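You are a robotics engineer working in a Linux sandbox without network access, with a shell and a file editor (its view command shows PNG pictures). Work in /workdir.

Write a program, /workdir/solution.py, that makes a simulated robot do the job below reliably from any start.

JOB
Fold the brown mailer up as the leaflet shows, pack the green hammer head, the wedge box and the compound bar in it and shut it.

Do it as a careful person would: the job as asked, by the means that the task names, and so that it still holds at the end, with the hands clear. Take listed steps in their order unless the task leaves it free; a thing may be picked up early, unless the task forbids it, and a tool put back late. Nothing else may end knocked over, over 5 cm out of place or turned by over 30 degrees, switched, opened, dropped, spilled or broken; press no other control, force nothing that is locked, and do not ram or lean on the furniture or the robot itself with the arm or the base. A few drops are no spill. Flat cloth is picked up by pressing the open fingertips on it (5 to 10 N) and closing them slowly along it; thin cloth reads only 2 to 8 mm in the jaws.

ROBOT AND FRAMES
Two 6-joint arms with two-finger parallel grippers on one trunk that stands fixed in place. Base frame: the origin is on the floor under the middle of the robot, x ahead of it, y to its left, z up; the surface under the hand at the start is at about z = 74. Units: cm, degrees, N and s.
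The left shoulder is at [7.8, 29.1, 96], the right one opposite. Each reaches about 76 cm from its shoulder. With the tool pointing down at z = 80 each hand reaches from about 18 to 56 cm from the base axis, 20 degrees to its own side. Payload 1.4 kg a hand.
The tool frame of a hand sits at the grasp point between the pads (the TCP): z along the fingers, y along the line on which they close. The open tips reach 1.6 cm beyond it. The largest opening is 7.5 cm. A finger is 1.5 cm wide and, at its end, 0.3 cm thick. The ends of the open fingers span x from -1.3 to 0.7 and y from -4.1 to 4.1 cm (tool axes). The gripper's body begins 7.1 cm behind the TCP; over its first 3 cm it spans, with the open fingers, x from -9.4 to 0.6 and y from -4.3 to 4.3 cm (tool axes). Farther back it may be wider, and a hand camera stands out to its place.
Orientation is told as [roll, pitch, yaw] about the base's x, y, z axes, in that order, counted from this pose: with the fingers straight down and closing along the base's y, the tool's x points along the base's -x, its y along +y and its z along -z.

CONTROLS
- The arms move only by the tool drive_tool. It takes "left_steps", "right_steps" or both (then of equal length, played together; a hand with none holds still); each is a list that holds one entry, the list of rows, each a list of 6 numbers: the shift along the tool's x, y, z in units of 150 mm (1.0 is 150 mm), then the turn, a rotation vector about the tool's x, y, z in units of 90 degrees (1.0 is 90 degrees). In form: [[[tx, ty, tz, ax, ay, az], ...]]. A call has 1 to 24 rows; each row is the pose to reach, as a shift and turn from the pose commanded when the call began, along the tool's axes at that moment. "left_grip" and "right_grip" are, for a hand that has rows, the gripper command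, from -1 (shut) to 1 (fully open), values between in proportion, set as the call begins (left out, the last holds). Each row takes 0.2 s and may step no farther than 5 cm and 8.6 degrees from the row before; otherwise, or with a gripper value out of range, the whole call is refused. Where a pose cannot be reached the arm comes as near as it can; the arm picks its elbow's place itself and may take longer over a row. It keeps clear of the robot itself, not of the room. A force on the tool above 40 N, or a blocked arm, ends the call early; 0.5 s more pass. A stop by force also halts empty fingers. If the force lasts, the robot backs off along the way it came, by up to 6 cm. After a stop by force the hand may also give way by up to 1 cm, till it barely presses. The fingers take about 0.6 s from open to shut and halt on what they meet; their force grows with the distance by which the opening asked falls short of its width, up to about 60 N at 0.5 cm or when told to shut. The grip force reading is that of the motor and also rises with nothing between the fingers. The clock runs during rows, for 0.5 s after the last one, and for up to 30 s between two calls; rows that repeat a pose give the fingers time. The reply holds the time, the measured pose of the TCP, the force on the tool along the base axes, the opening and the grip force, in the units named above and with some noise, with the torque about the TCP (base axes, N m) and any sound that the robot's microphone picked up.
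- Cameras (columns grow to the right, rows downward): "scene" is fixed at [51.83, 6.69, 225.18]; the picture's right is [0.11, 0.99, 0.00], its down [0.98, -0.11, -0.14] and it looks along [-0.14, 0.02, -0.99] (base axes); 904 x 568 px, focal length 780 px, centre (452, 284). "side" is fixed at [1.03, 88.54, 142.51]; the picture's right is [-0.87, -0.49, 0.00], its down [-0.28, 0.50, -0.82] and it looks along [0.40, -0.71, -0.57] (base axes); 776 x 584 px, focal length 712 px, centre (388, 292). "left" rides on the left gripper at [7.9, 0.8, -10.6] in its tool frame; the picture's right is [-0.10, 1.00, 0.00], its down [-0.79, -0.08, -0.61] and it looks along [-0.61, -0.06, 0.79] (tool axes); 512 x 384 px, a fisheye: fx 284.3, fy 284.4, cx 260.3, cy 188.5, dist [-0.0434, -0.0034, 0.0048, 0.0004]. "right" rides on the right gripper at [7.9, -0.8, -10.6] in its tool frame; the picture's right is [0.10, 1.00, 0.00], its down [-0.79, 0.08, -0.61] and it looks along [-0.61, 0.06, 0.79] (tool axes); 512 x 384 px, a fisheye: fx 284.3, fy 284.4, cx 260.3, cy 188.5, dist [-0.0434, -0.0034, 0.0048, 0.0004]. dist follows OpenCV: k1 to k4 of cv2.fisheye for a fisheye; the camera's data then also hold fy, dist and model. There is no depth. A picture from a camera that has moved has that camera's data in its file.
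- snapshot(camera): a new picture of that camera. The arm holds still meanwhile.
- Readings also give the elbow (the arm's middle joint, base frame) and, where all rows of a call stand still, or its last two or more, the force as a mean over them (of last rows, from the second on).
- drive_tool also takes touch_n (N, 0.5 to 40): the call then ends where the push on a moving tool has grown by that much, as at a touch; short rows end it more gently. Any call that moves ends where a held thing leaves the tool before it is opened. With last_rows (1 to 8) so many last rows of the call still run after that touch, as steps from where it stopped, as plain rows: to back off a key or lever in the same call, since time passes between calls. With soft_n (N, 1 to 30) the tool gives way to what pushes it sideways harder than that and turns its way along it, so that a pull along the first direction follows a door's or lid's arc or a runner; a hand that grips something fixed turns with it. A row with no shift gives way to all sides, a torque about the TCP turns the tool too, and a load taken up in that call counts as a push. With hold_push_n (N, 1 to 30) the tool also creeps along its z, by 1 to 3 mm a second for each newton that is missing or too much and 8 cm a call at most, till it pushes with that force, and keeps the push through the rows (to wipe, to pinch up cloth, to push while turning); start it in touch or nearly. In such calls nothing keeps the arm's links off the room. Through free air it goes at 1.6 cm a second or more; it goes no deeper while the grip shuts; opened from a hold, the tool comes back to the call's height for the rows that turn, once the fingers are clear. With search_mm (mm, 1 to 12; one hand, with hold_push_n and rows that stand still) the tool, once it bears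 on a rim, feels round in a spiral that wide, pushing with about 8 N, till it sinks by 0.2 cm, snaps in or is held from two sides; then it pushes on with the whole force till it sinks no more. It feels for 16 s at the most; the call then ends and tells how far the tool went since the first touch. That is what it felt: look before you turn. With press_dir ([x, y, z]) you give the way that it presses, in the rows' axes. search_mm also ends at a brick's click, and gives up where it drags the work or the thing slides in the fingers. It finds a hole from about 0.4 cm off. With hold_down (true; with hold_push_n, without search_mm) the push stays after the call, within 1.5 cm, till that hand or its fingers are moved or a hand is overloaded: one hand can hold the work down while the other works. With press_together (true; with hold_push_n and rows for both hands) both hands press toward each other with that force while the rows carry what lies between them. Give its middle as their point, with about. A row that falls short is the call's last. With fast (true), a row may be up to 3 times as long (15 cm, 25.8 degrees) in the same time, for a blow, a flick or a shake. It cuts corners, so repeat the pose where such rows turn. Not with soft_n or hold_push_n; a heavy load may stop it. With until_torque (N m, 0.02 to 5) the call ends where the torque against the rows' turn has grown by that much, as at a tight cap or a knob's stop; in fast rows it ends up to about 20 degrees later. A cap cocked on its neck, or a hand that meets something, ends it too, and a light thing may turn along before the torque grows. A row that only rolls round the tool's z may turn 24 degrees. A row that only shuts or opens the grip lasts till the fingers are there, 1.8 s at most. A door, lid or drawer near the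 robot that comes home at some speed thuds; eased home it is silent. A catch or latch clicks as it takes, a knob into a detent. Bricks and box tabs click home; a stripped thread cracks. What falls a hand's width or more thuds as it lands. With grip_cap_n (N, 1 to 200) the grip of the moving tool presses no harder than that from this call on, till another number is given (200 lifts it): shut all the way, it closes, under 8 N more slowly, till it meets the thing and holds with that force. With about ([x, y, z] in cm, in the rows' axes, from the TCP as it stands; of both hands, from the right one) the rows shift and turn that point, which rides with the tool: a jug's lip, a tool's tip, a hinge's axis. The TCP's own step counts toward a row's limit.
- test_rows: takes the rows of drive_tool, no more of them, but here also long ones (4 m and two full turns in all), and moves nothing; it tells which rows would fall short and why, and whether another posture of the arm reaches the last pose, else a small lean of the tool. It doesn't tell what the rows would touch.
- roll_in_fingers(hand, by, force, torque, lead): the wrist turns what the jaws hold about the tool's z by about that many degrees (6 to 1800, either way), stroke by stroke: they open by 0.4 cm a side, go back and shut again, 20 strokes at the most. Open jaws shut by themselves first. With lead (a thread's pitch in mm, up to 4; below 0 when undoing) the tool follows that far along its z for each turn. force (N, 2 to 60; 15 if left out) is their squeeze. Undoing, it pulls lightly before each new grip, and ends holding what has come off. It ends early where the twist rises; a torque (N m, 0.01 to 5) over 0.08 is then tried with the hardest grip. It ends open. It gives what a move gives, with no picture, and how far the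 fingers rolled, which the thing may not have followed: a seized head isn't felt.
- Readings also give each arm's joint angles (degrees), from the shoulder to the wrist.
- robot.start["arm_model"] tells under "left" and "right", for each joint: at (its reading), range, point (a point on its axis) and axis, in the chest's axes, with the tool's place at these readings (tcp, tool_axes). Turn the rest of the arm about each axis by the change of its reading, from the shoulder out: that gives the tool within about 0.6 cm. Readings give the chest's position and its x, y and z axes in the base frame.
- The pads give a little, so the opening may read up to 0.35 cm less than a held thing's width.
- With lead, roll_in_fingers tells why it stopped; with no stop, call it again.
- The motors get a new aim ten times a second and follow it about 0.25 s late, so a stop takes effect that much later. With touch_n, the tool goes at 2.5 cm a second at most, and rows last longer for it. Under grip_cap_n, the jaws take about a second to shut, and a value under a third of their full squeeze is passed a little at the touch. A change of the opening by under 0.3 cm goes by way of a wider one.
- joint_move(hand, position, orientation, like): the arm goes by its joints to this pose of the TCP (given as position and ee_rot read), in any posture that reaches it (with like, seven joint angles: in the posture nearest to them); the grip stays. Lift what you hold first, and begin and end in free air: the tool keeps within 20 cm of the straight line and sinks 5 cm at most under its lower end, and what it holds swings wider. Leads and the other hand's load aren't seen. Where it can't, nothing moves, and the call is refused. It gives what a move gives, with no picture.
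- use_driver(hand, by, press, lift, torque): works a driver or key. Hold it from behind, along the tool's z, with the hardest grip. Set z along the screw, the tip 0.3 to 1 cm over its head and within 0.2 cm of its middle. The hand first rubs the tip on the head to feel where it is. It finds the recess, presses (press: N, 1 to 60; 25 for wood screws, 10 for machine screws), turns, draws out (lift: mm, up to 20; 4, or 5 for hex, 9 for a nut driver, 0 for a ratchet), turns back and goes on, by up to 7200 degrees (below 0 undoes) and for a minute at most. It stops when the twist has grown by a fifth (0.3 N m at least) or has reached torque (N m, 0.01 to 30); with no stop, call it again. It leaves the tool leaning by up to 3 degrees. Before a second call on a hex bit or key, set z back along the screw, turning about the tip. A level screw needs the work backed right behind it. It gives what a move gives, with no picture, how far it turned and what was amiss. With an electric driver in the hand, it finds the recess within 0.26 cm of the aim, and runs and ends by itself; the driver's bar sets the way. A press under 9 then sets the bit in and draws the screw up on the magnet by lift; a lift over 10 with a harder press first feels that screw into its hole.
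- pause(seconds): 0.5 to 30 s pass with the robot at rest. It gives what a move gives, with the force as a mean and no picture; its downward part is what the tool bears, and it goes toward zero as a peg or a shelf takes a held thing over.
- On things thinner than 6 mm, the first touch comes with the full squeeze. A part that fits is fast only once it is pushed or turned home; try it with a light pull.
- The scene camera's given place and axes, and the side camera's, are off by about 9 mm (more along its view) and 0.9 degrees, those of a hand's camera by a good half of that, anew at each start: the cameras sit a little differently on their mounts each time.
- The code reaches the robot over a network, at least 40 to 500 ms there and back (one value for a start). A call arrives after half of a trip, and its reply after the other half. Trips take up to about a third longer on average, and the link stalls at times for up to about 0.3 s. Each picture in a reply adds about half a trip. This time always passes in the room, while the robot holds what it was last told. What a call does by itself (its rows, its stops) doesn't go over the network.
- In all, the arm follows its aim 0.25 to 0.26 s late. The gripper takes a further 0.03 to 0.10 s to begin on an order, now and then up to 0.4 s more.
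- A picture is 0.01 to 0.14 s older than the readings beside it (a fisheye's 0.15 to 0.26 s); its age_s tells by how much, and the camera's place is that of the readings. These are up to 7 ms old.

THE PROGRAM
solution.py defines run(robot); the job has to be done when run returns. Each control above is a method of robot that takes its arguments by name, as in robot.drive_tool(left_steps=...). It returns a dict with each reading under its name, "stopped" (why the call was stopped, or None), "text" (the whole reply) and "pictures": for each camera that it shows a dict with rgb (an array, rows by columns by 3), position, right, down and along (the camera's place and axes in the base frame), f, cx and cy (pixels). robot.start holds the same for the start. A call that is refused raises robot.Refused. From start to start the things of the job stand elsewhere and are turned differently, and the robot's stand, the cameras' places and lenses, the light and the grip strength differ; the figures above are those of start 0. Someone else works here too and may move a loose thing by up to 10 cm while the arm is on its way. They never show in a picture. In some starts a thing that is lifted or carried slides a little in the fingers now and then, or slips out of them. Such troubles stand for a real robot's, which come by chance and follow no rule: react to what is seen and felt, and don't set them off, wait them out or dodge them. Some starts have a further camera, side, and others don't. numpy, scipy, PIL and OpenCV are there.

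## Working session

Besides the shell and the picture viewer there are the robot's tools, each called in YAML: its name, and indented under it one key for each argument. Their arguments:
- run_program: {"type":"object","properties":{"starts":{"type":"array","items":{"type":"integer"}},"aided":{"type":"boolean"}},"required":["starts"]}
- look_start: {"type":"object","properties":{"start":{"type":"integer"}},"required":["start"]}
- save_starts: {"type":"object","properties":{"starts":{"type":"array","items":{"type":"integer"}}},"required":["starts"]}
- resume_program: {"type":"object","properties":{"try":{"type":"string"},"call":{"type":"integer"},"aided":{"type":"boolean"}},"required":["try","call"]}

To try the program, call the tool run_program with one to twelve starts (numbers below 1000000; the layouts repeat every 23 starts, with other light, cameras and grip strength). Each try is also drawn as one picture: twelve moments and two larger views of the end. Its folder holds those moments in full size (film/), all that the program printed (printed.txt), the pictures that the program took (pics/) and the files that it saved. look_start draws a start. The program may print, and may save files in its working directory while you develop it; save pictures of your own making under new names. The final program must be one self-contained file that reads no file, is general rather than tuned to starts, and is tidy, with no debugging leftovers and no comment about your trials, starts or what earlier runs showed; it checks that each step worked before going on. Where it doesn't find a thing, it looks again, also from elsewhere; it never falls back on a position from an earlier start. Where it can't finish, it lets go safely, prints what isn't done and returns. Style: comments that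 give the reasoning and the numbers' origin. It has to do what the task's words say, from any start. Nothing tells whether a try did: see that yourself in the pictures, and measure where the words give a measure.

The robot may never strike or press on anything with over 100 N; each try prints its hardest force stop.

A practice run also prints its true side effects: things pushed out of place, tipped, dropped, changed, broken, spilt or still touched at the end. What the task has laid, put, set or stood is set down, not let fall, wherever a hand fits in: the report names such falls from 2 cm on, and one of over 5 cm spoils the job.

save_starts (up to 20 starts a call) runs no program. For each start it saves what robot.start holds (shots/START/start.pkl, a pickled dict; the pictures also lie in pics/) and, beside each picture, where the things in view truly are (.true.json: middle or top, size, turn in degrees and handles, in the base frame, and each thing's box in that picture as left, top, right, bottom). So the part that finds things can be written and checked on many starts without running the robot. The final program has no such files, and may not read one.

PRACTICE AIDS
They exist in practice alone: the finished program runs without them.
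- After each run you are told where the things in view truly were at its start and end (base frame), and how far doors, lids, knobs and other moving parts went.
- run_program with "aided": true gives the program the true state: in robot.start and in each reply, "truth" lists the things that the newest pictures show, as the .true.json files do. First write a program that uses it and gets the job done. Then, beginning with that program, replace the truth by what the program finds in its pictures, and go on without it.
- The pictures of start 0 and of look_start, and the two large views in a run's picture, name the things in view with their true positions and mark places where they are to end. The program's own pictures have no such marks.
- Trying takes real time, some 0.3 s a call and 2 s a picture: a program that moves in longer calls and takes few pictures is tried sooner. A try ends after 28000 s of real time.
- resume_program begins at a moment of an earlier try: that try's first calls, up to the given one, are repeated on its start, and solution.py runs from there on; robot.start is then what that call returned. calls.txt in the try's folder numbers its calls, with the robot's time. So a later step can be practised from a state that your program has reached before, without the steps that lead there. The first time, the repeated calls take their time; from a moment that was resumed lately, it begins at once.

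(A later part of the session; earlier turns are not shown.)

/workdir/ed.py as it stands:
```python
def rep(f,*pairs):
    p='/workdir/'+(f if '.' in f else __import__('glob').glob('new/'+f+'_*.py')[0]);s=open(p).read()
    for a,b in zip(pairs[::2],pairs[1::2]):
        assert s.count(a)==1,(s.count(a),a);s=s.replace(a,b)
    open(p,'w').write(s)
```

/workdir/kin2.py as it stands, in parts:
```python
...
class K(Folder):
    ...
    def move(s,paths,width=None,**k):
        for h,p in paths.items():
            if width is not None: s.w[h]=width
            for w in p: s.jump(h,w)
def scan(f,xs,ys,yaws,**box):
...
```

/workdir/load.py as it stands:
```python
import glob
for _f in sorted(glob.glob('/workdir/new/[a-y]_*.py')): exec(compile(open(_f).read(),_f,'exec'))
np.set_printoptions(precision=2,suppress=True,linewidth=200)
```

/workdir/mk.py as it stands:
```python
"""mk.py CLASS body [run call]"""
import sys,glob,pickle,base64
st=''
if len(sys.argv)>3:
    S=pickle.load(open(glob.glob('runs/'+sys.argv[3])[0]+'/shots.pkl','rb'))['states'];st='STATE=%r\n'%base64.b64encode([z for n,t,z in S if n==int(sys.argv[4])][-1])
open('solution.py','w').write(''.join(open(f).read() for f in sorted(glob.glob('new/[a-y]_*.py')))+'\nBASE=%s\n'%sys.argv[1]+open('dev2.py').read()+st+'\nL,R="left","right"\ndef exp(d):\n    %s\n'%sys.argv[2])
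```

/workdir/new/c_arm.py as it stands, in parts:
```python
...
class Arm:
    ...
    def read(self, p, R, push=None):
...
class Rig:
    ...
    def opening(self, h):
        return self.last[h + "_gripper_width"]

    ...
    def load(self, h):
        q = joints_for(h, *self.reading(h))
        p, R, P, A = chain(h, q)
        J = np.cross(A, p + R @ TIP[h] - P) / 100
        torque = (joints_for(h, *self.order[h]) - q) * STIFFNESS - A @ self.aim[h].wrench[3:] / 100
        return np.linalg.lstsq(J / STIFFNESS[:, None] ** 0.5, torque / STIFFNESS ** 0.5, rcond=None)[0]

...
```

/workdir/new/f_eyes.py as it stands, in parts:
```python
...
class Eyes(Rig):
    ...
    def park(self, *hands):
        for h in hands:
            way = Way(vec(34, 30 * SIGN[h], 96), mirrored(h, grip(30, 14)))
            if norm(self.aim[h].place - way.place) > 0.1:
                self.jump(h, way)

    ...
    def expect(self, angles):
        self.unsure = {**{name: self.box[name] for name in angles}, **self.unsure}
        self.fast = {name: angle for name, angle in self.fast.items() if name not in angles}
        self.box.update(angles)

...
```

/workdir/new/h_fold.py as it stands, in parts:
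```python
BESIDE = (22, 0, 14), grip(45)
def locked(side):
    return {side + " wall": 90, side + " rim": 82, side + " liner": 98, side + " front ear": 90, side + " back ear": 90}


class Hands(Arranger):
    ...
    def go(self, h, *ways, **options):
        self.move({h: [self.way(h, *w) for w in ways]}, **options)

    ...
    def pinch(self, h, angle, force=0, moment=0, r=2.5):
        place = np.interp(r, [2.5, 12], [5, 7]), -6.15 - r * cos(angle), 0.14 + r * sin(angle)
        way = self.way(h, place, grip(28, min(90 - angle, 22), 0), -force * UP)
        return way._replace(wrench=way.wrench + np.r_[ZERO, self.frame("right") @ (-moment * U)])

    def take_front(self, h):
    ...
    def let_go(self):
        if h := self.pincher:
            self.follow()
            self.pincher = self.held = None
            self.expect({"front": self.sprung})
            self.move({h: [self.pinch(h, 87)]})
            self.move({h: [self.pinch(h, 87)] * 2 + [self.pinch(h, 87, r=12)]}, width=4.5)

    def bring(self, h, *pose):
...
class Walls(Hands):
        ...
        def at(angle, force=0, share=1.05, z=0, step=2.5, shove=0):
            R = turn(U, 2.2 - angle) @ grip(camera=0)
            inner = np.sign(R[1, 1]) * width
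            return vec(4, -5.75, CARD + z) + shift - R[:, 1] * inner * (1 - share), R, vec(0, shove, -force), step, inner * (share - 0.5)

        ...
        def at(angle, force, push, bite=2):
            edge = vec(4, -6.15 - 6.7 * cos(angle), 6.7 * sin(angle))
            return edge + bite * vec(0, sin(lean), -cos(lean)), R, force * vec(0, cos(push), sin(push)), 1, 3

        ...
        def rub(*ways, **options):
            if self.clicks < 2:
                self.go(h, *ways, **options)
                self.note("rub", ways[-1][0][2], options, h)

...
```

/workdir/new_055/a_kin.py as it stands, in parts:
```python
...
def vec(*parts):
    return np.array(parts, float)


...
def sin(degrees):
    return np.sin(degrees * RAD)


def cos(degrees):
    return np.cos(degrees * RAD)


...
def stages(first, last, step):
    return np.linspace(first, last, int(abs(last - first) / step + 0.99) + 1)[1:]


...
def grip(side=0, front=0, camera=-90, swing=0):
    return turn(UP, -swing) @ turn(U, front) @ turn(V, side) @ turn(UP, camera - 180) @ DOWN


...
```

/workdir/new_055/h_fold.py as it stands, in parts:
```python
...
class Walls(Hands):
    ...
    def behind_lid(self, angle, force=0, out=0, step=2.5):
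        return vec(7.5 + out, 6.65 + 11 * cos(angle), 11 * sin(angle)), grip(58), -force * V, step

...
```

resume_program:
  try: "059_start2"
  call: 426
  aided: true

```text
start 2: the program ran to its end; ended at 490 s after 49 calls; force stops 4, the hardest at 43 N; side effects: post box front is still touched; post box right side is still touched; post box right inner is still touched; picture: runs/064_start2/film.png
truly, at the start (base frame, cm): brown mailer middle [44.7, 27.4, 74.1], turned 124.0 degrees; green hammer head middle [39.2, 56.4, 75.1], turned 12.0 degrees; brown mailer inside top [44.3, 27.2, 74.3], turned 124.0 degrees; wedge box middle [36.9, -20.6, 74.9], turned -179.0 degrees; compound bar middle [56.5, -10.0, 74.9], turned 89.0 degrees; brown mailer right lid wing middle [22.4, 26.6, 74.1], turned to 0.0 degrees (shut 90.0, open 0.0); brown mailer right back ear middle [29.8, 32.8, 74.1], turned to 0.0 degrees (shut 90.0, open 0.0); brown mailer left lid wing middle [35.5, 7.1, 74.1], turned to 0.0 degrees (shut 90.0, open 0.0); brown mailer lid middle [29.0, 16.9, 74.1], turned to -0.0 degrees (shut 90.0, open 0.0); brown mailer back wall middle [36.7, 22.1, 74.1], turned to -0.0 degrees (shut 90.0, open 0.0); brown mailer tuck flap middle [21.5, 11.9, 74.1], turned to -0.0 degrees (shut 90.0, open 0.0); brown mailer right outer wall middle [37.0, 38.8, 74.1], turned to 0.0 degrees (shut 90.0, open 0.0); brown mailer right wall top middle [35.0, 41.8, 74.1], turned to 0.0 degrees (shut 90.0, open 0.0); brown mailer right inner wall middle [33.0, 44.8, 74.1], turned to 0.0 degrees (shut 90.0, open 0.0); brown mailer left back ear middle [44.0, 11.6, 74.1], turned to 0.0 degrees (shut 90.0, open 0.0); brown mailer right front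 ear middle [45.3, 43.2, 74.1], turned to -0.0 degrees (shut 90.0, open 0.0)
truly, at the end (base frame, cm): brown mailer middle [41.3, -0.1, 74.1], turned -87.0 degrees; green hammer head middle [39.2, 56.4, 75.1], turned 12.0 degrees; brown mailer inside top [41.7, -0.1, 74.3], turned -87.0 degrees; wedge box middle [39.8, -39.8, 74.9], turned 162.0 degrees; compound bar middle [51.9, -39.6, 74.9], turned -13.0 degrees; brown mailer right front ear middle [38.4, -10.2, 77.4], turned to 89.9 degrees (shut 90.0, open 0.0); brown mailer right inner wall middle [41.8, -9.8, 77.9], turned to 118.7 degrees (shut 90.0, open 0.0); brown mailer right outer wall middle [41.8, -10.4, 77.5], turned to 90.4 degrees (shut 90.0, open 0.0); brown mailer right wall top middle [41.8, -10.0, 81.0], turned to 60.9 degrees (shut 90.0, open 0.0); brown mailer left front ear middle [37.3, 10.3, 77.4], turned to 78.3 degrees (shut 90.0, open 0.0); brown mailer front wall middle [35.1, -0.4, 77.5], turned to 90.0 degrees (shut 90.0, open 0.0); brown mailer right back ear middle [45.6, -9.9, 77.7], turned to 90.0 degrees (shut 90.0, open 0.0); brown mailer left outer wall middle [40.6, 13.6, 74.2], turned to 0.7 degrees (shut 90.0, open 0.0); brown mailer left back ear middle [44.7, 10.8, 77.7], turned to 75.4 degrees (shut 90.0, open 0.0); brown mailer back wall middle [47.9, 0.2, 77.5], turned to 82.4 degrees (shut 90.0, open 0.0); brown mailer right lid wing middle [49.7, -11.4, 86.8], turned to 0.2 degrees (shut 90.0, open 0.0)
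truly, parts that move: brown mailer right lid wing turns from 90 (shut) to 0 (open) degrees: 0 at the start, 0 to 0.2 on the way, 0.2 at the end; brown mailer right back ear turns from 90 (shut) to 0 (open) degrees: 0 at the start, 0 to 96.7 on the way, 90 at the end; brown mailer left lid wing turns from 90 (shut) to 0 (open) degrees: 0 at the start, 0 to 1.4 on the way, 1.4 at the end; brown mailer lid turns from 90 (shut) to 0 (open) degrees: -0 at the start, -0 to 1.5 on the way, 1.3 at the end; brown mailer back wall turns from 90 (shut) to 0 (open) degrees: -0 at the start, -0 to 89.4 on the way, 82.4 at the end; brown mailer tuck flap turns from 90 (shut) to 0 (open) degrees: -0 at the start, -0 to -0 on the way, -0 at the end; brown mailer right outer wall turns from 90 (shut) to 0 (open) degrees: 0 at the start, 0 to 90.4 on the way, 90.4 at the end; brown mailer right wall top turns from 90 (shut) to 0 (open) degrees: 0 at the start, -0.1 to 69.7 on the way, 60.9 at the end
FAIL lock the right side Trouble('stopped in row 5 (right hand): the force on the tool passed its limit at 43 N (the readings are from after the stop); the commanded pose is now the measured one') [('press_home', 1366), ('rub', 1359), ('go', 1059), ('move', 327), ('drive', 336), ('call', 295)]
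```

```bash
cd /workdir; cat $(ls -dt runs/* | head -1)/notes.txt | cut -c1-130 | grep -v "under\| up \|half"
```

```text
  rub 1.2 {'width': 0, 'grip_cap_n': 10} [-0.   0.9  0.3] 0.9 | t451  fr=90 ba=83 Rfe=90 Rbe=90 Rw=90 Rr=66 Rl=114 Lfe=78 Lbe=76
  rub 0.6 {'width': 0.98} [0.1 1.  0.3] 1.24 | t453  Rr=63
  rub 3.8 {'width': 1.7} [ 0.3 -0.   0.4] 1.71 | t455  Rr=56
  rub 1.4 {'width': 0, 'grip_cap_n': 7.5} [-0.  -0.1 -0.4] 0.87 | t459  Rr=63 Rl=116
  rub 1.2 {'width': 0, 'grip_cap_n': 10} [-0.  -0.1 -0.4] 0.88 | t460 
  rub 0.6 {'width': 0.98} [0.  0.2 0.2] 1.17 | t462 
  rub 3.8 {'width': 1.7} [ 0.3 -0.3  0.4] 1.73 | t464  Rr=54 Rl=114
  rub 1.4 {'width': 0, 'grip_cap_n': 12} [-0.   0.1 -1.1] 0.84 | t468  Rr=60 Rl=119
  rub 1.2 {'width': 0, 'grip_cap_n': 10} [-0.  -0.1 -1.5] 0.84 | t469 
  rub 0.6 {'width': 0.98} [-0.1  0.4  0.2] 0.91 | t471 
  rub 3.8 {'width': 1.7} [ 0.3 -0.3  0.3] 1.75 | t472  Rr=56 Rl=117
  rub 1.4 {'width': 0, 'grip_cap_n': 17} [-0.3  0.4 -0.6] 0.89 | t476  Rr=61
  rub 1.2 {'width': 0, 'grip_cap_n': 10} [-0.1 -0.2 -1.7] 0.85 | t478 
   >> stopped in row 3 (right hand): the force on the tool passed its limit at 40 N (the readings are from after the stop); the co
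  rub 0.6 {'width': 0.98} [-0.1  0.4  0.2] 0.96 | t481 
  rub 3.8 {'width': 1.7} [-0.1  0.4  0.6] 1.69 | t482  Rr=55 Rl=115
   >> stopped in row 15 (right hand): the force on the tool passed its limit at 40 N (the readings are from after the stop); the c
   >> stopped in row 5 (right hand): the force on the tool passed its limit at 42 N (the readings are from after the stop); the co
   >> stopped in row 5 (right hand): the force on the tool passed its limit at 43 N (the readings are from after the stop); the co
FAIL lock the right side Trouble('stopped in row 5 (right hand): the force on the tool passed its limit at 43 N (the readings are 
```

```bash
cd /workdir; for r in 055_start2 055_start3 055_start8 055_start11 053_start0; do awk '/crease_front/{p=1} /lock_side/{p=0} p' runs/$r/notes.txt | grep -o "over \[.*\]\|fr=[0-9]*\|ba=[0-9]*\|^#.*" | tr '\n' ' '; echo; done; cat ft.py | head -20; python3 ft.py crease_back 4:30 right 055_2
```

```text
#205 crease_front over [ 0.5 -0.3 -0.1] fr=65 #219 raise_back fr=84 ba=2 #251 crease_back over [-0.2 -0.8 -0.1] #277 fold_ears left ba=70 fr=87 #331 fold_ears right ba=67 
#193 crease_front over [ 0.5 -0.5 -0.2] fr=66 #207 raise_back fr=84 ba=2 #239 crease_back over [-0.2  0.1 -0.6] #265 fold_ears left fr=86 ba=72 #319 fold_ears right 
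#204 crease_front over [ 0.2 -0.1  0.2] fr=67 #218 raise_back fr=84 ba=2 #250 crease_back over [-0.3  0.3 -0.6] #276 fold_ears left fr=87 ba=75 ba=72 #330 fold_ears right 
#165 crease_front over [ 0.4 -0.2 -0. ] fr=66 #180 raise_back fr=84 ba=2 #209 crease_back over [-0.1 -0.6 -0.6] #234 fold_ears left fr=86 ba=74 ba=72 #285 fold_ears right 
#180 crease_front over [ 0.5 -0.4 -0.2] fr=64 #195 raise_back fr=83 ba=2 #227 crease_back over [-0.4 -0.  -0.3] #253 fold_ears left fr=86 ba=70 #309 fold_ears right 
"""ft.py run call0 call1 hand : fingertips in the box's frame"""
from rv import *
import sys,zlib
np.set_printoptions(precision=1)
for n in sys.argv[4:]:
  r=Run(n.replace('_','_start'));L=pickle.load(open(r.dir+'/log.pkl','rb'));h=sys.argv[3]
  for c0,tag,z in r.states:
    if not tag.startswith(sys.argv[1]): continue
    b=pickle.loads(zlib.decompress(z))['box'];B=turn(UP,b['yaw']);c=vec(b['x'],b['y'],74);A={k:Arm(k) for k in SIGN}
    for k in SIGN: A[k].fix=r.fix[k]
    print(n,tag,{k:round(float(b[k]),1) for k in('x','y','yaw','front','back','lid','flap','left wing','right wing')})
    for i in eval('range(c0,len(L))[%s]'%sys.argv[2]):
        nm,k,x=L[i]
        if h+'_position' not in x: continue
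        o=[]
        for hh in (h,OTHER[h]):
            p,R=A[hh].real(np.array(x[hh+'_position']),from_rpy(x[hh+'_ee_rot']));p=p+R@TIP[hh];w=x[hh+'_gripper_width']
            f=sorted([B.T@(p+s*w/2*R[:,1]-c) for s in(1,-1)],key=lambda a:a[1]);z=B.T@R[:,2]
            o+=[*f,'lean %.0f'%np.degrees(np.arctan2(f[1][2]-f[0][2],f[1][1]-f[0][1])),'F',(B.T@x[hh+'_ft_force']).round(),'g%.0f'%x[hh+'_grip_force']] if hh==h else ['|',f[0]]
        print(i,'t%.0f'%x['clock'],*o)
055_2 crease_back {'x': 38.3, 'y': -2.1, 'yaw': -105.0, 'front': 63.5, 'back': 29.2, 'lid': 0.8, 'flap': 0.8, 'left wing': -0.3, 'right wing': -0.0}
255 t280 [ 4.5  1.7 19.1] [ 4.5  1.7 19. ] lean -60 F [-0.  1.  1.] g45 | [-15.1  -0.7  -0. ]
256 t281 [ 4.1 -1.4 12.1] [ 4.1 -1.3 12.1] lean -44 F [0. 1. 2.] g45 | [-15.1  -0.7  -0. ]
257 t282 [ 4.1 -1.4 12.1] [ 4.1 -1.4 12.1] lean -44 F [-0.  0.  2.] g45 | [-15.1  -0.6   0. ]
258 t283 [ 4.5 -0.9  9.1] [ 4.5 -0.9  9. ] lean -42 F [ 3. -3.  2.] g44 | [-15.2  -0.6   0. ]
259 t284 [4.3 2.1 7.5] [4.3 2.1 7.5] lean -45 F [-4.  5.  1.] g45 | [-15.2  -0.6   0. ]
260 t285 [4.2 3.4 6.3] [4.2 3.4 6.3] lean -50 F [ 1. -0.  1.] g45 | [-15.2  -0.6   0. ]
261 t286 [4.3 4.5 5. ] [4.3 4.5 5. ] lean -51 F [ 1. -1.  2.] g45 | [-15.2  -0.6   0. ]
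262 t287 [4.1 4.9 4.9] [4.1 4.9 4.9] lean -51 F [ 2. -1.  1.] g45 | [-15.2  -0.6   0. ]
263 t288 [4.6 1.7 4.1] [4.6 1.7 4.1] lean -42 F [1. 0. 1.] g44 | [-15.1  -0.6   0. ]
264 t289 [4.5 1.8 4.2] [4.5 1.8 4.2] lean -31 F [ 3. -1.  1.] g44 | [-15.1  -0.6   0. ]
265 t290 [4.4 1.5 3.6] [4.4 1.5 3.6] lean -24 F [1. 1. 4.] g44 | [-15.1  -0.6   0. ]
266 t290 [4.4 1.7 3.2] [4.4 1.7 3.2] lean -17 F [-0.  2.  4.] g44 | [-15.1  -0.6   0. ]
267 t291 [4.2 2.1 2.5] [4.2 2.1 2.5] lean -11 F [-1.  4. 10.] g45 | [-15.1  -0.6   0. ]
268 t292 [4.2 2.1 2.4] [4.2 2.1 2.4] lean -11 F [ 2.  2. 11.] g44 | [-15.1  -0.6   0. ]
269 t296 [19.4  7.7  6.1] [19.4  7.7  6.1] lean -77 F [-0.  0. -0.] g44 | [-15.   -0.7   0. ]
270 t298 [28.   3.2 22. ] [28.   3.2 22. ] lean -54 F [-0.  3.  2.] g44 | [-15.   -0.7   0. ]
271 t300 [28.   3.2 22. ] [28.   3.2 22. ] lean -55 F [-0.  1. -0.] g45 | [-14.6  -1.    9.2]
272 t301 [28.   3.1 22. ] [28.   3.1 22. ] lean -55 F [ 0. -0.  0.] g45 | [-29.8 -12.3  22.1]
277 t303 [28.   3.1 22. ] [28.   3.1 22. ] lean -55 F [-0. -0.  0.] g44 | [-7.4 -8.4 12.3]
278 t305 [28.   3.1 22. ] [28.   3.1 22. ] lean -55 F [ 0. -0. -1.] g44 | [ -7.2 -14.1   6.3]
279 t306 [28.   3.1 22. ] [28.1  3.1 22. ] lean -55 F [-0.  0. -0.] g45 | [ -5.8 -11.6   1.2]
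280 t307 [28.   3.1 22. ] [28.1  3.1 22. ] lean -55 F [-0.  1.  0.] g44 | [-5.4 -8.2  2.6]
```

```bash
cd /workdir; cat > /tmp/e.py <<'E'
from ed import rep
rep('h','stages(112, 158, 10)], at(158, 5.3))','stages(112, 168, 10)], at(168, 5.3))')
E
PYTHONPATH=. python3 /tmp/e.py; python3 - <<'E'
import pickle,glob,zlib
for d in sorted(glob.glob('runs/05[35]_*')):
    S=pickle.load(open(d+'/shots.pkl','rb'))['states']
    print(d[5:],*['%s:%.1f,%.1f,%.0f ba%.0f'%(t[:8],*(pickle.loads(zlib.decompress(z))['box'][k] for k in('x','y','yaw','back'))) for n,t,z in S if t in('crease_back','fold_ears left','fold_ears right')])
E
python3 mk.py Folder "peek(d);d.crease_back();d.see();d.note(d.box['back']);d.fold_ears(L);d.see();d.fold_ears(R);d.see();d.clicks=0;d.lock_side(R);d.see()" 055_start2 251
```

```text
053_start0 crease_b:38.2,-2.6,-106 ba29 fold_ear:37.0,-2.4,-110 ba75 fold_ear:40.4,-0.7,-90 ba69
053_start1 crease_b:38.0,-3.1,-107 ba30 fold_ear:37.1,-2.9,-111 ba77 fold_ear:40.5,-0.7,-91 ba70
053_start10 crease_b:38.0,-2.7,-106 ba29 fold_ear:37.0,-2.5,-110 ba77 fold_ear:40.5,-0.6,-90 ba69
053_start11
053_start19 crease_b:38.1,-2.7,-106 ba30 fold_ear:37.2,-2.5,-109 ba77 fold_ear:40.7,-0.7,-91 ba71
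053_start4 crease_b:38.2,-3.0,-106 ba29 fold_ear:37.4,-2.8,-109 ba77 fold_ear:40.5,-0.7,-90 ba70
055_start11 crease_b:38.1,-2.4,-106 ba30 fold_ear:37.5,-2.3,-108 ba79 fold_ear:40.5,-0.5,-90 ba72
055_start2 crease_b:38.3,-2.1,-105 ba29 fold_ear:37.1,-1.8,-109 ba75 fold_ear:40.7,-0.7,-90 ba68
055_start3 crease_b:38.1,-2.8,-107 ba30 fold_ear:36.8,-2.4,-111 ba76 fold_ear:40.6,-0.6,-90 ba70
055_start5 crease_b:38.0,-2.3,-106 ba28 fold_ear:37.2,-2.1,-109 ba77 fold_ear:40.2,-0.7,-91 ba70
055_start6 crease_b:38.1,-2.4,-106 ba30 fold_ear:36.8,-2.1,-111 ba77 fold_ear:40.2,-0.8,-91 ba69
055_start7 crease_b:38.2,-2.9,-106 ba30 fold_ear:37.1,-2.7,-110 ba76 fold_ear:40.3,-0.8,-90 ba68
055_start8 crease_b:38.1,-2.5,-107 ba30 fold_ear:37.3,-2.3,-110 ba80 fold_ear:40.3,-0.9,-91 ba73
055_start9 crease_b:37.8,-2.4,-107 ba30 fold_ear:36.8,-2.2,-110 ba78 fold_ear:40.2,-0.7,-91 ba71
```

resume_program:
  try: "055_start2"
  call: 251
  aided: true

```text
start 2: the program ran to its end; ended at 470 s after 225 calls; force stops 0; side effects: post box front is still touched; picture: runs/065_start2/film.png
truly, at the start (base frame, cm): brown mailer middle [44.7, 27.4, 74.1], turned 124.0 degrees; green hammer head middle [39.2, 56.4, 75.1], turned 12.0 degrees; brown mailer inside top [44.3, 27.2, 74.3], turned 124.0 degrees; wedge box middle [36.9, -20.6, 74.9], turned -179.0 degrees; compound bar middle [56.5, -10.0, 74.9], turned 89.0 degrees; brown mailer right lid wing middle [22.4, 26.6, 74.1], turned to 0.0 degrees (shut 90.0, open 0.0); brown mailer right back ear middle [29.8, 32.8, 74.1], turned to 0.0 degrees (shut 90.0, open 0.0); brown mailer left lid wing middle [35.5, 7.1, 74.1], turned to 0.0 degrees (shut 90.0, open 0.0); brown mailer lid middle [29.0, 16.9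, 74.1], turned to -0.0 degrees (shut 90.0, open 0.0); brown mailer back wall middle [36.7, 22.1, 74.1], turned to -0.0 degrees (shut 90.0, open 0.0); brown mailer tuck flap middle [21.5, 11.9, 74.1], turned to -0.0 degrees (shut 90.0, open 0.0); brown mailer right outer wall middle [37.0, 38.8, 74.1], turned to 0.0 degrees (shut 90.0, open 0.0); brown mailer right wall top middle [35.0, 41.8, 74.1], turned to 0.0 degrees (shut 90.0, open 0.0); brown mailer right inner wall middle [33.0, 44.8, 74.1], turned to 0.0 degrees (shut 90.0, open 0.0); brown mailer left back ear middle [44.0, 11.6, 74.1], turned to 0.0 degrees (shut 90.0, open 0.0); brown mailer right front ear middle [45.3, 43.2, 74.1], turned to -0.0 degrees (shut 90.0, open 0.0)
truly, at the end (base frame, cm): brown mailer middle [41.6, 0.3, 74.1], turned -87.0 degrees; green hammer head middle [39.2, 56.4, 75.1], turned 12.0 degrees; brown mailer inside top [42.0, 0.3, 74.3], turned -87.0 degrees; wedge box middle [39.8, -39.8, 74.9], turned 162.0 degrees; compound bar middle [51.9, -39.6, 74.9], turned -13.0 degrees; brown mailer left front ear middle [37.6, 10.6, 77.4], turned to 78.8 degrees (shut 90.0, open 0.0); brown mailer front wall middle [35.5, -0.1, 77.5], turned to 90.2 degrees (shut 90.0, open 0.0); brown mailer left outer wall middle [40.8, 14.0, 74.2], turned to 0.0 degrees (shut 90.0, open 0.0); brown mailer left back ear middle [44.8, 11.1, 77.6], turned to 77.0 degrees (shut 90.0, open 0.0); brown mailer left wall top middle [40.6, 17.6, 74.2], turned to 0.6 degrees (shut 90.0, open 0.0); brown mailer back wall middle [48.1, 0.7, 77.5], turned to 83.7 degrees (shut 90.0, open 0.0); brown mailer right front ear middle [38.8, -9.9, 77.4], turned to 89.6 degrees (shut 90.0, open 0.0); brown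 mailer right inner wall middle [42.2, -9.3, 77.7], turned to 99.3 degrees (shut 90.0, open 0.0); brown mailer left inner wall middle [40.4, 21.3, 74.2], turned to 0.3 degrees (shut 90.0, open 0.0); brown mailer lid middle [49.1, 0.7, 86.8], turned to 0.7 degrees (shut 90.0, open 0.0); brown mailer right wall top middle [42.2, -9.7, 80.9], turned to 80.0 degrees (shut 90.0, open 0.0)
truly, parts that move: brown mailer right lid wing turns from 90 (shut) to 0 (open) degrees: 0 at the start, 0 to 0.3 on the way, 0.2 at the end; brown mailer right back ear turns from 90 (shut) to 0 (open) degrees: 0 at the start, -7.8 to 142.9 on the way, 89.5 at the end; brown mailer left lid wing turns from 90 (shut) to 0 (open) degrees: 0 at the start, 0 to 1.4 on the way, 1.4 at the end; brown mailer lid turns from 90 (shut) to 0 (open) degrees: -0 at the start, -0 to 8.9 on the way, 0.7 at the end; brown mailer back wall turns from 90 (shut) to 0 (open) degrees: -0 at the start, -0.1 to 139.9 on the way, 83.7 at the end; brown mailer tuck flap turns from 90 (shut) to 0 (open) degrees: -0 at the start, -0 to 0.6 on the way, 0.5 at the end; brown mailer right outer wall turns from 90 (shut) to 0 (open) degrees: 0 at the start, 0 to 90.4 on the way, 89.7 at the end; brown mailer right wall top turns from 90 (shut) to 0 (open) degrees: 0 at the start, -0.1 to 95.5 on the way, 80 at the end
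  SEE 34 0.9 | t468 41.6 0.3 -87
```

```bash
cd /workdir; cat $(ls -dt runs/* | head -1)/notes.txt | cut -c1-130 | grep -v "under\| up \|half"
```

```text
  over [-0.1 -1.5 -0.5] 0.0 | t292  fr=84 ba=140 Rbe=-8 Lbe=-8
  SEE 1 0.96 | t302 36.9 -1.1 -111 Rbe=-0
  77.14 | t302 
  SEE 4 0.94 | t316 40.8 -0.4 -89
  SEE 6 0.94 | t324 40.8 -0.3 -89 ba=72
  ear [-0.1 -0.3 -0.2] 0.01 | t339  fr=87 Lbe=144
  ear [-0.   0.2  0.2] 0.01 | t355  Lfe=148 Lbe=77
  SEE 10 0.95 | t359 40.8 -0.3 -90 Lfe=79
  SEE 12 0.96 | t365 41.2 -0.1 -89
  SEE 14 0.96 | t374 41.3 -0.2 -89 ba=70
  ear [-0.1 -0.2 -0.1] 0.01 | t389  Rbe=143
  ear [-0.1  0.2  0.2] 0.01 | t405  Rfe=148 Rbe=76
  SEE 18 0.97 | t409 41.3 -0.2 -89 Rfe=79
  SEE 20 0.96 | t412 41.3 -0.2 -89
  propped [-0.   0.3  0.4] 0.0 | t437  ba=89 Rbe=90 Rr=43 Rl=10
  level [-0.4  0.8  0.9] 6.84 | t449  fr=90 Rr=88 Rl=23
  128 [-0.5  1.1  0.7] 4.83 | t452  ba=85 Rr=94 Rl=45
  down [-0.3  1.3  0.8] 4.03 | t454  Rl=60
  shut [-0.   1.  -0.3] 0.84 | t456  Rr=70 Rl=110
  rub 1.2 {'width': 0, 'grip_cap_n': 10} [ 0.   1.1 -0.2] 0.94 | t458  Rr=78 Rl=102
  rub 0.6 {'width': 0.98} [0.  1.4 0.2] 0.93 | t459 
  rub 3.8 {'width': 1.7} [0.1 0.3 0.2] 1.67 | t461  Rl=100
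   >> heard: click, click
  rub 1.4 {'width': 0, 'grip_cap_n': 7.5} [ 0.1  0.8 -1.4] 0.92 | t465  Rr=80
  SEE 34 0.9 | t468 41.6 0.3 -87
```

```bash
cd /workdir; cat > /tmp/e.py <<'E'
from ed import rep
rep('h','stages(112, 168, 10)], at(168, 5.3))','stages(112, 158, 10)], at(158, 5.3))',
'''        for squeeze in (7.5, 12, 17, 22)[:4 * (self.opening(h) < 1.4)]:
            rub(at(1.2, 8), width=0, grip_cap_n=10)
            rub(at(0.6, 6, 0.15), width=0.98)
            rub(at(0.6), at(3.8), width=1.7)
            rub(at(3.6, squeeze / 2), at(1.4, 1.3 * squeeze, 0.18), width=0, grip_cap_n=squeeze)
''','''        if self.opening(h) < 1.4:
            rub(at(1.2, 8), width=0, grip_cap_n=10)
            rub(at(1.1, 14))
            for squeeze in (7.5, 10, 13):
                rub(at(0.6, 6, 0.15), width=0.98)
                rub(at(0.6), at(2.8), width=1.3)
                rub(at(2.6, squeeze), at(1.2, 1.5 * squeeze, 0.12), width=0, grip_cap_n=squeeze)
            rub(at(0.6, 6, 0.15), width=0.98)
''','''at(90, 1, step=0.7), width=0)
''','''at(93, 1.5, step=0.7), width=0, rest=40)
''')
E
PYTHONPATH=. python3 /tmp/e.py; python3 mk.py Folder "peek(d);d.lock_side(R);d.see();d.clicks=0;d.lock_side(L);d.see();print([(round(s['clock']),s['true']['back'],s['true']['front']) for s in d.shots if 'back' in s['fresh']])" 055_start2 379
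```

```text
(no output)
```

resume_program:
  try: "055_start2"
  call: 379
  aided: true

```text
start 2: the program ran to its end; ended at 525 s after 131 calls; force stops 0; side effects: post box left inner is still touched; picture: runs/066_start2/film.png
truly, at the start (base frame, cm): brown mailer middle [44.7, 27.4, 74.1], turned 124.0 degrees; green hammer head middle [39.2, 56.4, 75.1], turned 12.0 degrees; brown mailer inside top [44.3, 27.2, 74.3], turned 124.0 degrees; wedge box middle [36.9, -20.6, 74.9], turned -179.0 degrees; compound bar middle [56.5, -10.0, 74.9], turned 89.0 degrees; brown mailer right lid wing middle [22.4, 26.6, 74.1], turned to 0.0 degrees (shut 90.0, open 0.0); brown mailer right back ear middle [29.8, 32.8, 74.1], turned to 0.0 degrees (shut 90.0, open 0.0); brown mailer left lid wing middle [35.5, 7.1, 74.1], turned to 0.0 degrees (shut 90.0, open 0.0); brown mailer lid middle [29.0, 16.9, 74.1], turned to -0.0 degrees (shut 90.0, open 0.0); brown mailer back wall middle [36.7, 22.1, 74.1], turned to -0.0 degrees (shut 90.0, open 0.0); brown mailer tuck flap middle [21.5, 11.9, 74.1], turned to -0.0 degrees (shut 90.0, open 0.0); brown mailer right outer wall middle [37.0, 38.8, 74.1], turned to 0.0 degrees (shut 90.0, open 0.0); brown mailer right wall top middle [35.0, 41.8, 74.1], turned to 0.0 degrees (shut 90.0, open 0.0); brown mailer right inner wall middle [33.0, 44.8, 74.1], turned to 0.0 degrees (shut 90.0, open 0.0); brown mailer left back ear middle [44.0, 11.6, 74.1], turned to 0.0 degrees (shut 90.0, open 0.0); brown mailer right front ear middle [45.3, 43.2, 74.1], turned to -0.0 degrees (shut 90.0, open 0.0)
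truly, at the end (base frame, cm): brown mailer middle [48.5, 2.2, 74.1], turned -76.0 degrees; green hammer head middle [39.2, 56.4, 75.1], turned 12.0 degrees; brown mailer inside top [48.9, 2.3, 74.3], turned -76.0 degrees; wedge box middle [39.8, -39.8, 74.9], turned 162.0 degrees; compound bar middle [51.9, -39.6, 74.9], turned -13.0 degrees; brown mailer left wall top middle [46.1, 11.8, 81.1], turned to 43.8 degrees (shut 90.0, open 0.0); brown mailer left front ear middle [41.8, 10.4, 78.0], turned to 98.6 degrees (shut 90.0, open 0.0); brown mailer left inner wall middle [46.8, 9.0, 83.3], turned to 7.6 degrees (shut 90.0, open 0.0); brown mailer left outer wall middle [46.0, 12.2, 77.5], turned to 91.7 degrees (shut 90.0, open 0.0); brown mailer left back ear middle [50.8, 12.6, 78.1], turned to 99.6 degrees (shut 90.0, open 0.0); brown mailer front wall middle [41.6, 0.5, 77.3], turned to 72.4 degrees (shut 90.0, open 0.0); brown mailer right wall top middle [52.1, -12.0, 79.6], turned to 39.6 degrees (shut 90.0, open 0.0); brown mailer left lid wing middle [56.0, 16.2, 86.1], turned to 1.2 degrees (shut 90.0, open 0.0); brown mailer right inner wall middle [51.3, -9.0, 81.2], turned to 68.0 degrees (shut 90.0, open 0.0); brown mailer right front ear middle [46.6, -9.1, 78.0], turned to 78.7 degrees (shut 90.0, open 0.0); brown mailer back wall middle [55.7, 4.0, 77.3], turned to 69.0 degrees (shut 90.0, open 0.0)
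truly, parts that move: brown mailer right lid wing turns from 90 (shut) to 0 (open) degrees: 0 at the start, 0 to 0.2 on the way, 0.1 at the end; brown mailer right back ear turns from 90 (shut) to 0 (open) degrees: 0 at the start, 0 to 96.5 on the way, 74.6 at the end; brown mailer left lid wing turns from 90 (shut) to 0 (open) degrees: 0 at the start, 0 to 1.4 on the way, 1.2 at the end; brown mailer lid turns from 90 (shut) to 0 (open) degrees: -0 at the start, -0 to 1.8 on the way, 0.5 at the end; brown mailer back wall turns from 90 (shut) to 0 (open) degrees: -0 at the start, -0 to 90.9 on the way, 69 at the end; brown mailer tuck flap turns from 90 (shut) to 0 (open) degrees: -0 at the start, -0 to 0.5 on the way, 0.5 at the end; brown mailer right outer wall turns from 90 (shut) to 0 (open) degrees: 0 at the start, 0 to 90.4 on the way, 49.8 at the end; brown mailer right wall top turns from 90 (shut) to 0 (open) degrees: 0 at the start, -0.1 to 74.5 on the way, 39.6 at the end
FAIL lock the right side Trouble('the right hand does not reach [ 51.5 -21.   88.2]') [('lock_side', 1390), ('prop', 1349), ('go', 1059), ('move', 315), ('between', 305), ('read', 234)]
```

```bash
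cd /workdir; cat $(ls -dt runs/* | head -1)/notes.txt | cut -c1-130 | grep -v "under\| up \|half"
```

```text
  SEE 0 0.94 | t405 41.2 -0.1 -88 fr=87 ba=67 Rfe=79 Rbe=75 Lfe=78 Lbe=76
  propped [0.  0.4 0.4] 0.0 | t440  ba=91 Rfe=94 Rbe=90 Rr=43 Rl=10
  level [-0.3  0.8  0.9] 6.81 | t452  fr=90 ba=82 Rfe=90 Rr=64 Rl=49
  128 [-0.6  1.   0.8] 4.81 | t456  Rr=72 Rl=73
  down [-0.5  1.4  0.9] 4.07 | t458  Rr=74 Rl=88
  shut [ 0.1  1.2 -0.1] 0.81 | t460  Rr=70 Rl=110
  rub 1.2 {'width': 0, 'grip_cap_n': 10} [ 0.2  1.3 -0.1] 0.92 | t461 
  rub 1.1 {} [0.2 1.3 0.2] 0.91 | t463 
  rub 0.6 {'width': 0.98} [0.2 1.5 0.2] 0.88 | t464 
  rub 2.8 {'width': 1.3} [0.3 0.8 0.8] 1.3 | t466  Rr=64
  rub 1.2 {'width': 0, 'grip_cap_n': 7.5} [ 0.2  1.  -0.4] 0.87 | t470  Rl=114
  rub 0.6 {'width': 0.98} [0.1 1.4 0.3] 0.97 | t471  Rr=67
  rub 2.8 {'width': 1.3} [0.3 0.6 0.6] 1.36 | t473  Rr=63
  rub 1.2 {'width': 0, 'grip_cap_n': 10} [ 0.1  0.8 -0.5] 0.84 | t476 
  rub 0.6 {'width': 0.98} [0.1 1.3 0.3] 0.91 | t478  Rr=66
  rub 2.8 {'width': 1.3} [0.2 0.7 0.7] 1.32 | t480  Rr=63
  rub 1.2 {'width': 0, 'grip_cap_n': 13} [0.  1.3 0.8] 0.91 | t484  Rr=66
  rub 0.6 {'width': 0.98} [0.1 1.1 0.3] 1.02 | t485 
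  SEE 22 0.91 !Rr 21.4 !Rl 93.2 | t493 41.7 0.4 -87 Rfe=79 Rw=51 Rr=40 Rl=69
  SEE 24 0.91 !Rbe 89.6 !Rr 20.9 !Rl 93.1 | t503 43.6 0.8 -85 fr=78 ba=73 Rbe=75
FAIL lock the right side Trouble('the right hand does not reach [ 51.5 -21.   88.2]') [('lock_side', 1390), ('prop', 1349), ('go',
```

```bash
cd /workdir; cat dry2.py | head -60; cat kin2.py | head -30
```

```text
"""python3 dry2.py 'body' [c=..] [yaw=..] [load=] [save=] : new code on the stand-in"""
import sys,time,twin,pickle,traceback
exec(open('load.py').read());BASE=Folder;exec(open('dev2.py').read())
o=dict(a.split('=') for a in sys.argv[2:]);load=o.pop('load',None);save=o.pop('save',None);view=o.pop('view','-40,-60,45');sl=o.pop('sl','0:0')
t=pickle.load(open('v/%s.pkl'%load,'rb')) if load else twin.Twin(**{k:eval(v) for k,v in o.items()})
t.start=t.reply();SAG[:]=0;TIP['left'][2]=TIP['right'][2]=1.55;L,R='left','right';ims=[]
class T(Folder):
    def __init__(s):
        Rig.__init__(s,t);s.box=dict(FLAT);s.shown={};s.obstacles=np.zeros((0,3));s.unsure={};s.fast={};s.edge=15;s.things={n:(vec(39,0,74),0) for n in THINGS};s.see()
    def true(s):
        b={}
        for x in t.snapshot('side')['truth']:
            if x['name']=='brown mailer': b.update(x=x['centre'][0],y=x['centre'][1],yaw=x['yaw'])
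            elif 'now' in x: b[LONG[x['name'][13:]]]=x['now']
        return b
    def see(s,busy=None): s.park(*[h for h in SIGN if h not in (s.pincher,busy)]);s.box.update(s.true());s.note('SEE',traceback.extract_stack()[-2].name)
    def note(s,*a):
        b=s.true();ch={k:v for k,v in b.items() if abs(v-s.shown.get(k,0))>(2 if k in NAMES else .4)};s.shown.update(ch)
        if isinstance(a[-1],str) and a[-1] in SIGN: a=*a[:-1],s.lag(a[-1]),s.opening(a[-1])
        print(*a,*['%s=%.0f'%(brief(k),v) for k,v in ch.items()],'::',t.report());ims.append((a[0],t.d.qpos.copy(),s.centre))
d=T();t0=time.time()
try: exec(sys.argv[1])
except Exception as e: print('FAIL',repr(e)[:150],[(f.name,f.lineno) for f in traceback.extract_tb(e.__traceback__)][2:]);d.see()
if save: pickle.dump(t,open('v/%s.pkl'%save,'wb'))
out=[]
for tag,q,cen in eval('ims[%s]'%sl):
    for e in view.split('/'):
        im=t.draw(q,cen+eval(e),cen+[2,0,9]);cv2.putText(im,tag,(4,16),0,.5,(255,255,0),1,cv2.LINE_AA);out.append(im)
while len(out)%4: out.append(out[0]*0)
if out: cv2.imwrite('v/a.png',np.vstack([np.hstack(out[i:i+4]) for i in range(0,len(out),4)])[...,::-1])
print('real %.0f s'%(time.time()-t0))
import traceback
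exec(open('load.py').read());np.set_printoptions(precision=1,suppress=True,linewidth=200)
QL,QH=Q_LOW.copy(),Q_HIGH.copy();Q_LOW-=50;Q_HIGH+=50
class K(Folder):
    def __init__(s,**box):
        s.arm={h:Arm(h) for h in SIGN};s.box={**FLAT,**box};s.aim={h:Way(vec(34,30*SIGN[h],96),mirrored(h,grip(30,14))) for h in SIGN};s.w=dict(left=0,right=0);s.rec=[];s.clicks=0;s.obstacles=np.zeros((0,3))
    def tip(s,h): return s.aim[h][:2]
    def load(s,h): return s.aim[h].wrench[:3]+1e-6
    def opening(s,h): return 6.7 if 5<s.w[h]<5.6 else s.w[h] or .2
    def note(s,*a): pass
    def see(s,*a,**k): s.box.update(k)
    def mark(s,h,a,b):
        tag=[f.name+':%d'%f.lineno for f in traceback.extract_stack() if f.name not in('mark','move','jump','go','fly','trace','hold','lift')][-1]
        try: q=joints_for(h,*s.between(h,a,b,1));B=arm_balls(h,q,s.w[h]);s.rec.append((tag,min((q-QL).min(),(QH-q).min()),trunk_gap(B),h,B,q))
        except Trouble: s.rec.append((tag,-99,9,h,None))
    def jump(s,h,w): s.mark(h,w,w);s.aim[h]=w
    def move(s,paths,width=None,**k):
        for h,p in paths.items():
            if width is not None: s.w[h]=width
            for w in p: s.jump(h,w)
def scan(f,xs,ys,yaws,**box):
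    for yaw in yaws:
        print('yaw',yaw,'y:',ys)
        for x in xs:
            row=[]
            for y in ys:
                k=K(x=x,y=y,yaw=yaw,**box);f(k);a=min(k.rec,key=lambda r:r[1]);b=min(k.rec,key=lambda r:r[2]);row.append('%3.0f/%4.1f'%(a[1],b[2]))
            print(x,*row,a[0],b[0])

def lines(f,**box):
```

```bash
cd /workdir; cat > /tmp/e.py <<'E'
from ed import rep
rep('h','''[self.pinch(h, angle, 4, 30) for angle in stages(90, 131, 7)]})''','''[self.pinch(h, angle, 6, 38) for angle in stages(90, 143, 7)]})''',
'''    def prop(self, h):
        def at(angle, force=0, out=0, step=2.5):
            return vec(7.5 + out, 6.65 + 11 * cos(angle), 11 * sin(angle)), grip(58), -force * V, step

''','''    def behind_lid(self, angle, force=0, out=0, step=2.5):
        return vec(7.5 + out, 6.65 + 11 * cos(angle), 11 * sin(angle)), grip(58), -force * V, step

    def prop(self, h):
        at = self.behind_lid
''','at(93, 1.5, step=0.7), width=0, rest=40)','at(91, 1, step=0.7), width=0)',
'''        self.go(h, at(76, step=0.7), at(70, out=12), BESIDE)
''','''
    def unprop(self, h):
        self.go(h, self.behind_lid(76, step=0.7), self.behind_lid(70, out=12), BESIDE)
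''','''            self.prop(h)
''','''            self.prop(h)
            self.unprop(h)
''','self.expect({"back": 86})','self.expect({"back": 89})',
'''        if self.box["back"] < 85:
            self.move({holder: [self.pinch(holder, 90, 2, 10)]})
            self.sprung = 80
            self.let_go()
            self.prop(holder)
            self.take_front(holder)
            self.move({holder: [self.pinch(holder, 90, 4, 10)]})
        self.sprung = 88
''','''        self.sprung = 88
        self.move({holder: [self.pinch(holder, 90, 4, 10)]})
        if self.box["back"] < 84:
            self.let_go(91)
            self.prop(holder)
''','''        self.park(h)
        if self.clicks > 1:
            self.fast.update(locked(h))
''','''        self.park(h)
        if not self.pincher:
            self.unprop(holder)
        if self.clicks > 1:
            self.fast.update(locked(h))
''','def let_go(self):','def let_go(self, angle=87):','''            self.move({h: [self.pinch(h, 87)]})
            self.move({h: [self.pinch(h, 87)] * 2 + [self.pinch(h, 87, r=12)]}, width=4.5)
''','''            self.move({h: [self.pinch(h, angle)]})
            self.move({h: [self.pinch(h, angle)] * 2 + [self.pinch(h, 87, r=12)]}, width=4.5)
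''','sprung = 68','sprung = 75','max(angle, 66)','max(angle, 74)')
E
PYTHONPATH=. python3 /tmp/e.py; python3 - <<'E'
exec(open('kin2.py').read())
def f(k):
    h='left';k.move({h:[k.pinch(h,a,6,38) for a in (100,120,131,143)]})
scan(f,(35,37,39,41),(-6,-3,0),(-86,-100),front=60)
E
grep -n '^#' runs/055_start2/notes.txt | sed -n 3,7p
```

```text
yaw -86 y: (-6, -3, 0)
35  13/ 8.7  13/ 8.6  13/ 8.6 f:3 f:3
37   5/10.6   6/10.6   7/10.6 f:3 f:3
39  -8/12.6  -3/12.6  -1/12.6 f:3 f:3
41 -99/ 9.0 -99/ 9.0 -12/14.5 f:3 f:3
yaw -100 y: (-6, -3, 0)
35 -99/ 9.0 -14/10.7  -9/10.7 f:3 f:3
37 -99/ 9.0 -99/ 9.0 -23/12.6 f:3 f:3
39 -99/ 9.0 -99/ 9.0 -99/ 9.0 f:3 f:3
41 -99/ 9.0 -99/ 9.0 -99/ 9.0 f:3 f:3
13:#83 lay_out (40.0, -4.0, -86.0)
21:#168 raise_front
31:#205 crease_front
34:#219 raise_back
41:#251 crease_back
```

```bash
cd /workdir; python3 - <<'E'
from ed import rep
rep('h','self.bring(h, 39, -3, -86)','self.bring(h, 36, -3, -84)')
E
python3 mk.py Folder "peek(d);d.pack=0;d.fold()" 055_start2 205
```

```text
(no output)
```

resume_program:
  try: "055_start2"
  call: 205
  aided: true

```text
start 2: the program ran to its end; ended at 212 s after 0 calls; force stops 0; side effects: none; picture: runs/067_start2/film.png
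truly, at the start (base frame, cm): brown mailer middle [44.7, 27.4, 74.1], turned 124.0 degrees; green hammer head middle [39.2, 56.4, 75.1], turned 12.0 degrees; brown mailer inside top [44.3, 27.2, 74.3], turned 124.0 degrees; wedge box middle [36.9, -20.6, 74.9], turned -179.0 degrees; compound bar middle [56.5, -10.0, 74.9], turned 89.0 degrees; brown mailer right lid wing middle [22.4, 26.6, 74.1], turned to 0.0 degrees (shut 90.0, open 0.0); brown mailer right back ear middle [29.8, 32.8, 74.1], turned to 0.0 degrees (shut 90.0, open 0.0); brown mailer left lid wing middle [35.5, 7.1, 74.1], turned to 0.0 degrees (shut 90.0, open 0.0); brown mailer lid middle [29.0, 16.9, 74.1], turned to -0.0 degrees (shut 90.0, open 0.0); brown mailer back wall middle [36.7, 22.1, 74.1], turned to -0.0 degrees (shut 90.0, open 0.0); brown mailer tuck flap middle [21.5, 11.9, 74.1], turned to -0.0 degrees (shut 90.0, open 0.0); brown mailer right outer wall middle [37.0, 38.8, 74.1], turned to 0.0 degrees (shut 90.0, open 0.0); brown mailer right wall top middle [35.0, 41.8, 74.1], turned to 0.0 degrees (shut 90.0, open 0.0); brown mailer right inner wall middle [33.0, 44.8, 74.1], turned to 0.0 degrees (shut 90.0, open 0.0); brown mailer left back ear middle [44.0, 11.6, 74.1], turned to 0.0 degrees (shut 90.0, open 0.0); brown mailer right front ear middle [45.3, 43.2, 74.1], turned to -0.0 degrees (shut 90.0, open 0.0)
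truly, at the end (base frame, cm): brown mailer middle [39.6, -2.5, 74.1], turned -87.0 degrees; green hammer head middle [39.2, 56.4, 75.1], turned 12.0 degrees; brown mailer inside top [40.0, -2.5, 74.3], turned -87.0 degrees; wedge box middle [39.8, -39.8, 74.9], turned 162.0 degrees; compound bar middle [51.9, -39.6, 74.9], turned -13.0 degrees; brown mailer right inner wall middle [40.7, -23.5, 74.2], turned to 0.1 degrees (shut 90.0, open 0.0); brown mailer right front ear middle [31.9, -15.7, 76.5], turned to 0.1 degrees (shut 90.0, open 0.0); brown mailer right wall top middle [40.5, -19.9, 74.2], turned to -0.1 degrees (shut 90.0, open 0.0); brown mailer left inner wall middle [38.5, 18.5, 74.2], turned to 0.1 degrees (shut 90.0, open 0.0); brown mailer right outer wall middle [40.3, -16.2, 74.2], turned to 0.0 degrees (shut 90.0, open 0.0); brown mailer left wall top middle [38.7, 14.9, 74.2], turned to -0.1 degrees (shut 90.0, open 0.0); brown mailer left front ear middle [30.6, 9.8, 76.5], turned to 0.1 degrees (shut 90.0, open 0.0); brown mailer left outer wall middle [38.9, 11.2, 74.2], turned to 0.0 degrees (shut 90.0, open 0.0); brown mailer right back ear middle [49.6, -14.8, 74.2], turned to 0.1 degrees (shut 90.0, open 0.0); brown mailer left back ear middle [48.3, 10.7, 74.2], turned to 0.1 degrees (shut 90.0, open 0.0); brown mailer front wall middle [31.2, -2.9, 76.6], turned to 47.0 degrees (shut 90.0, open 0.0)
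truly, parts that move: brown mailer right lid wing turns from 90 (shut) to 0 (open) degrees: 0 at the start, 0 to 0.1 on the way, 0 at the end; brown mailer right back ear turns from 90 (shut) to 0 (open) degrees: 0 at the start, 0 to 0.1 on the way, 0.1 at the end; brown mailer left lid wing turns from 90 (shut) to 0 (open) degrees: 0 at the start, 0 to 0.1 on the way, 0.1 at the end; brown mailer lid turns from 90 (shut) to 0 (open) degrees: -0 at the start, -0 to -0 on the way, -0 at the end; brown mailer back wall turns from 90 (shut) to 0 (open) degrees: -0 at the start, -0.1 to 0.1 on the way, 0 at the end; brown mailer tuck flap turns from 90 (shut) to 0 (open) degrees: -0 at the start, -0 to 0.1 on the way, 0.1 at the end; brown mailer right outer wall turns from 90 (shut) to 0 (open) degrees: 0 at the start, 0 to 0.2 on the way, 0 at the end; brown mailer right wall top turns from 90 (shut) to 0 (open) degrees: 0 at the start, -0.1 to 0.2 on the way, -0.1 at the end
FAIL fold the front AttributeError("Can't get local object 'peek.<locals>.f'") [('fold', 1634), ('bend', 1621), ('achieve', 1608), ('attempt', 1722), ('keep', 1720)]
```

```bash
cd /workdir; cat $(ls -dt runs/* | head -1)/notes.txt | cut -c1-130 | grep -v "under\| up \|ear \|before"
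```

```text
FAIL fold the front AttributeError("Can't get local object 'peek.<locals>.f'") [('fold', 1634), ('bend', 1621), ('achieve', 1608),
```

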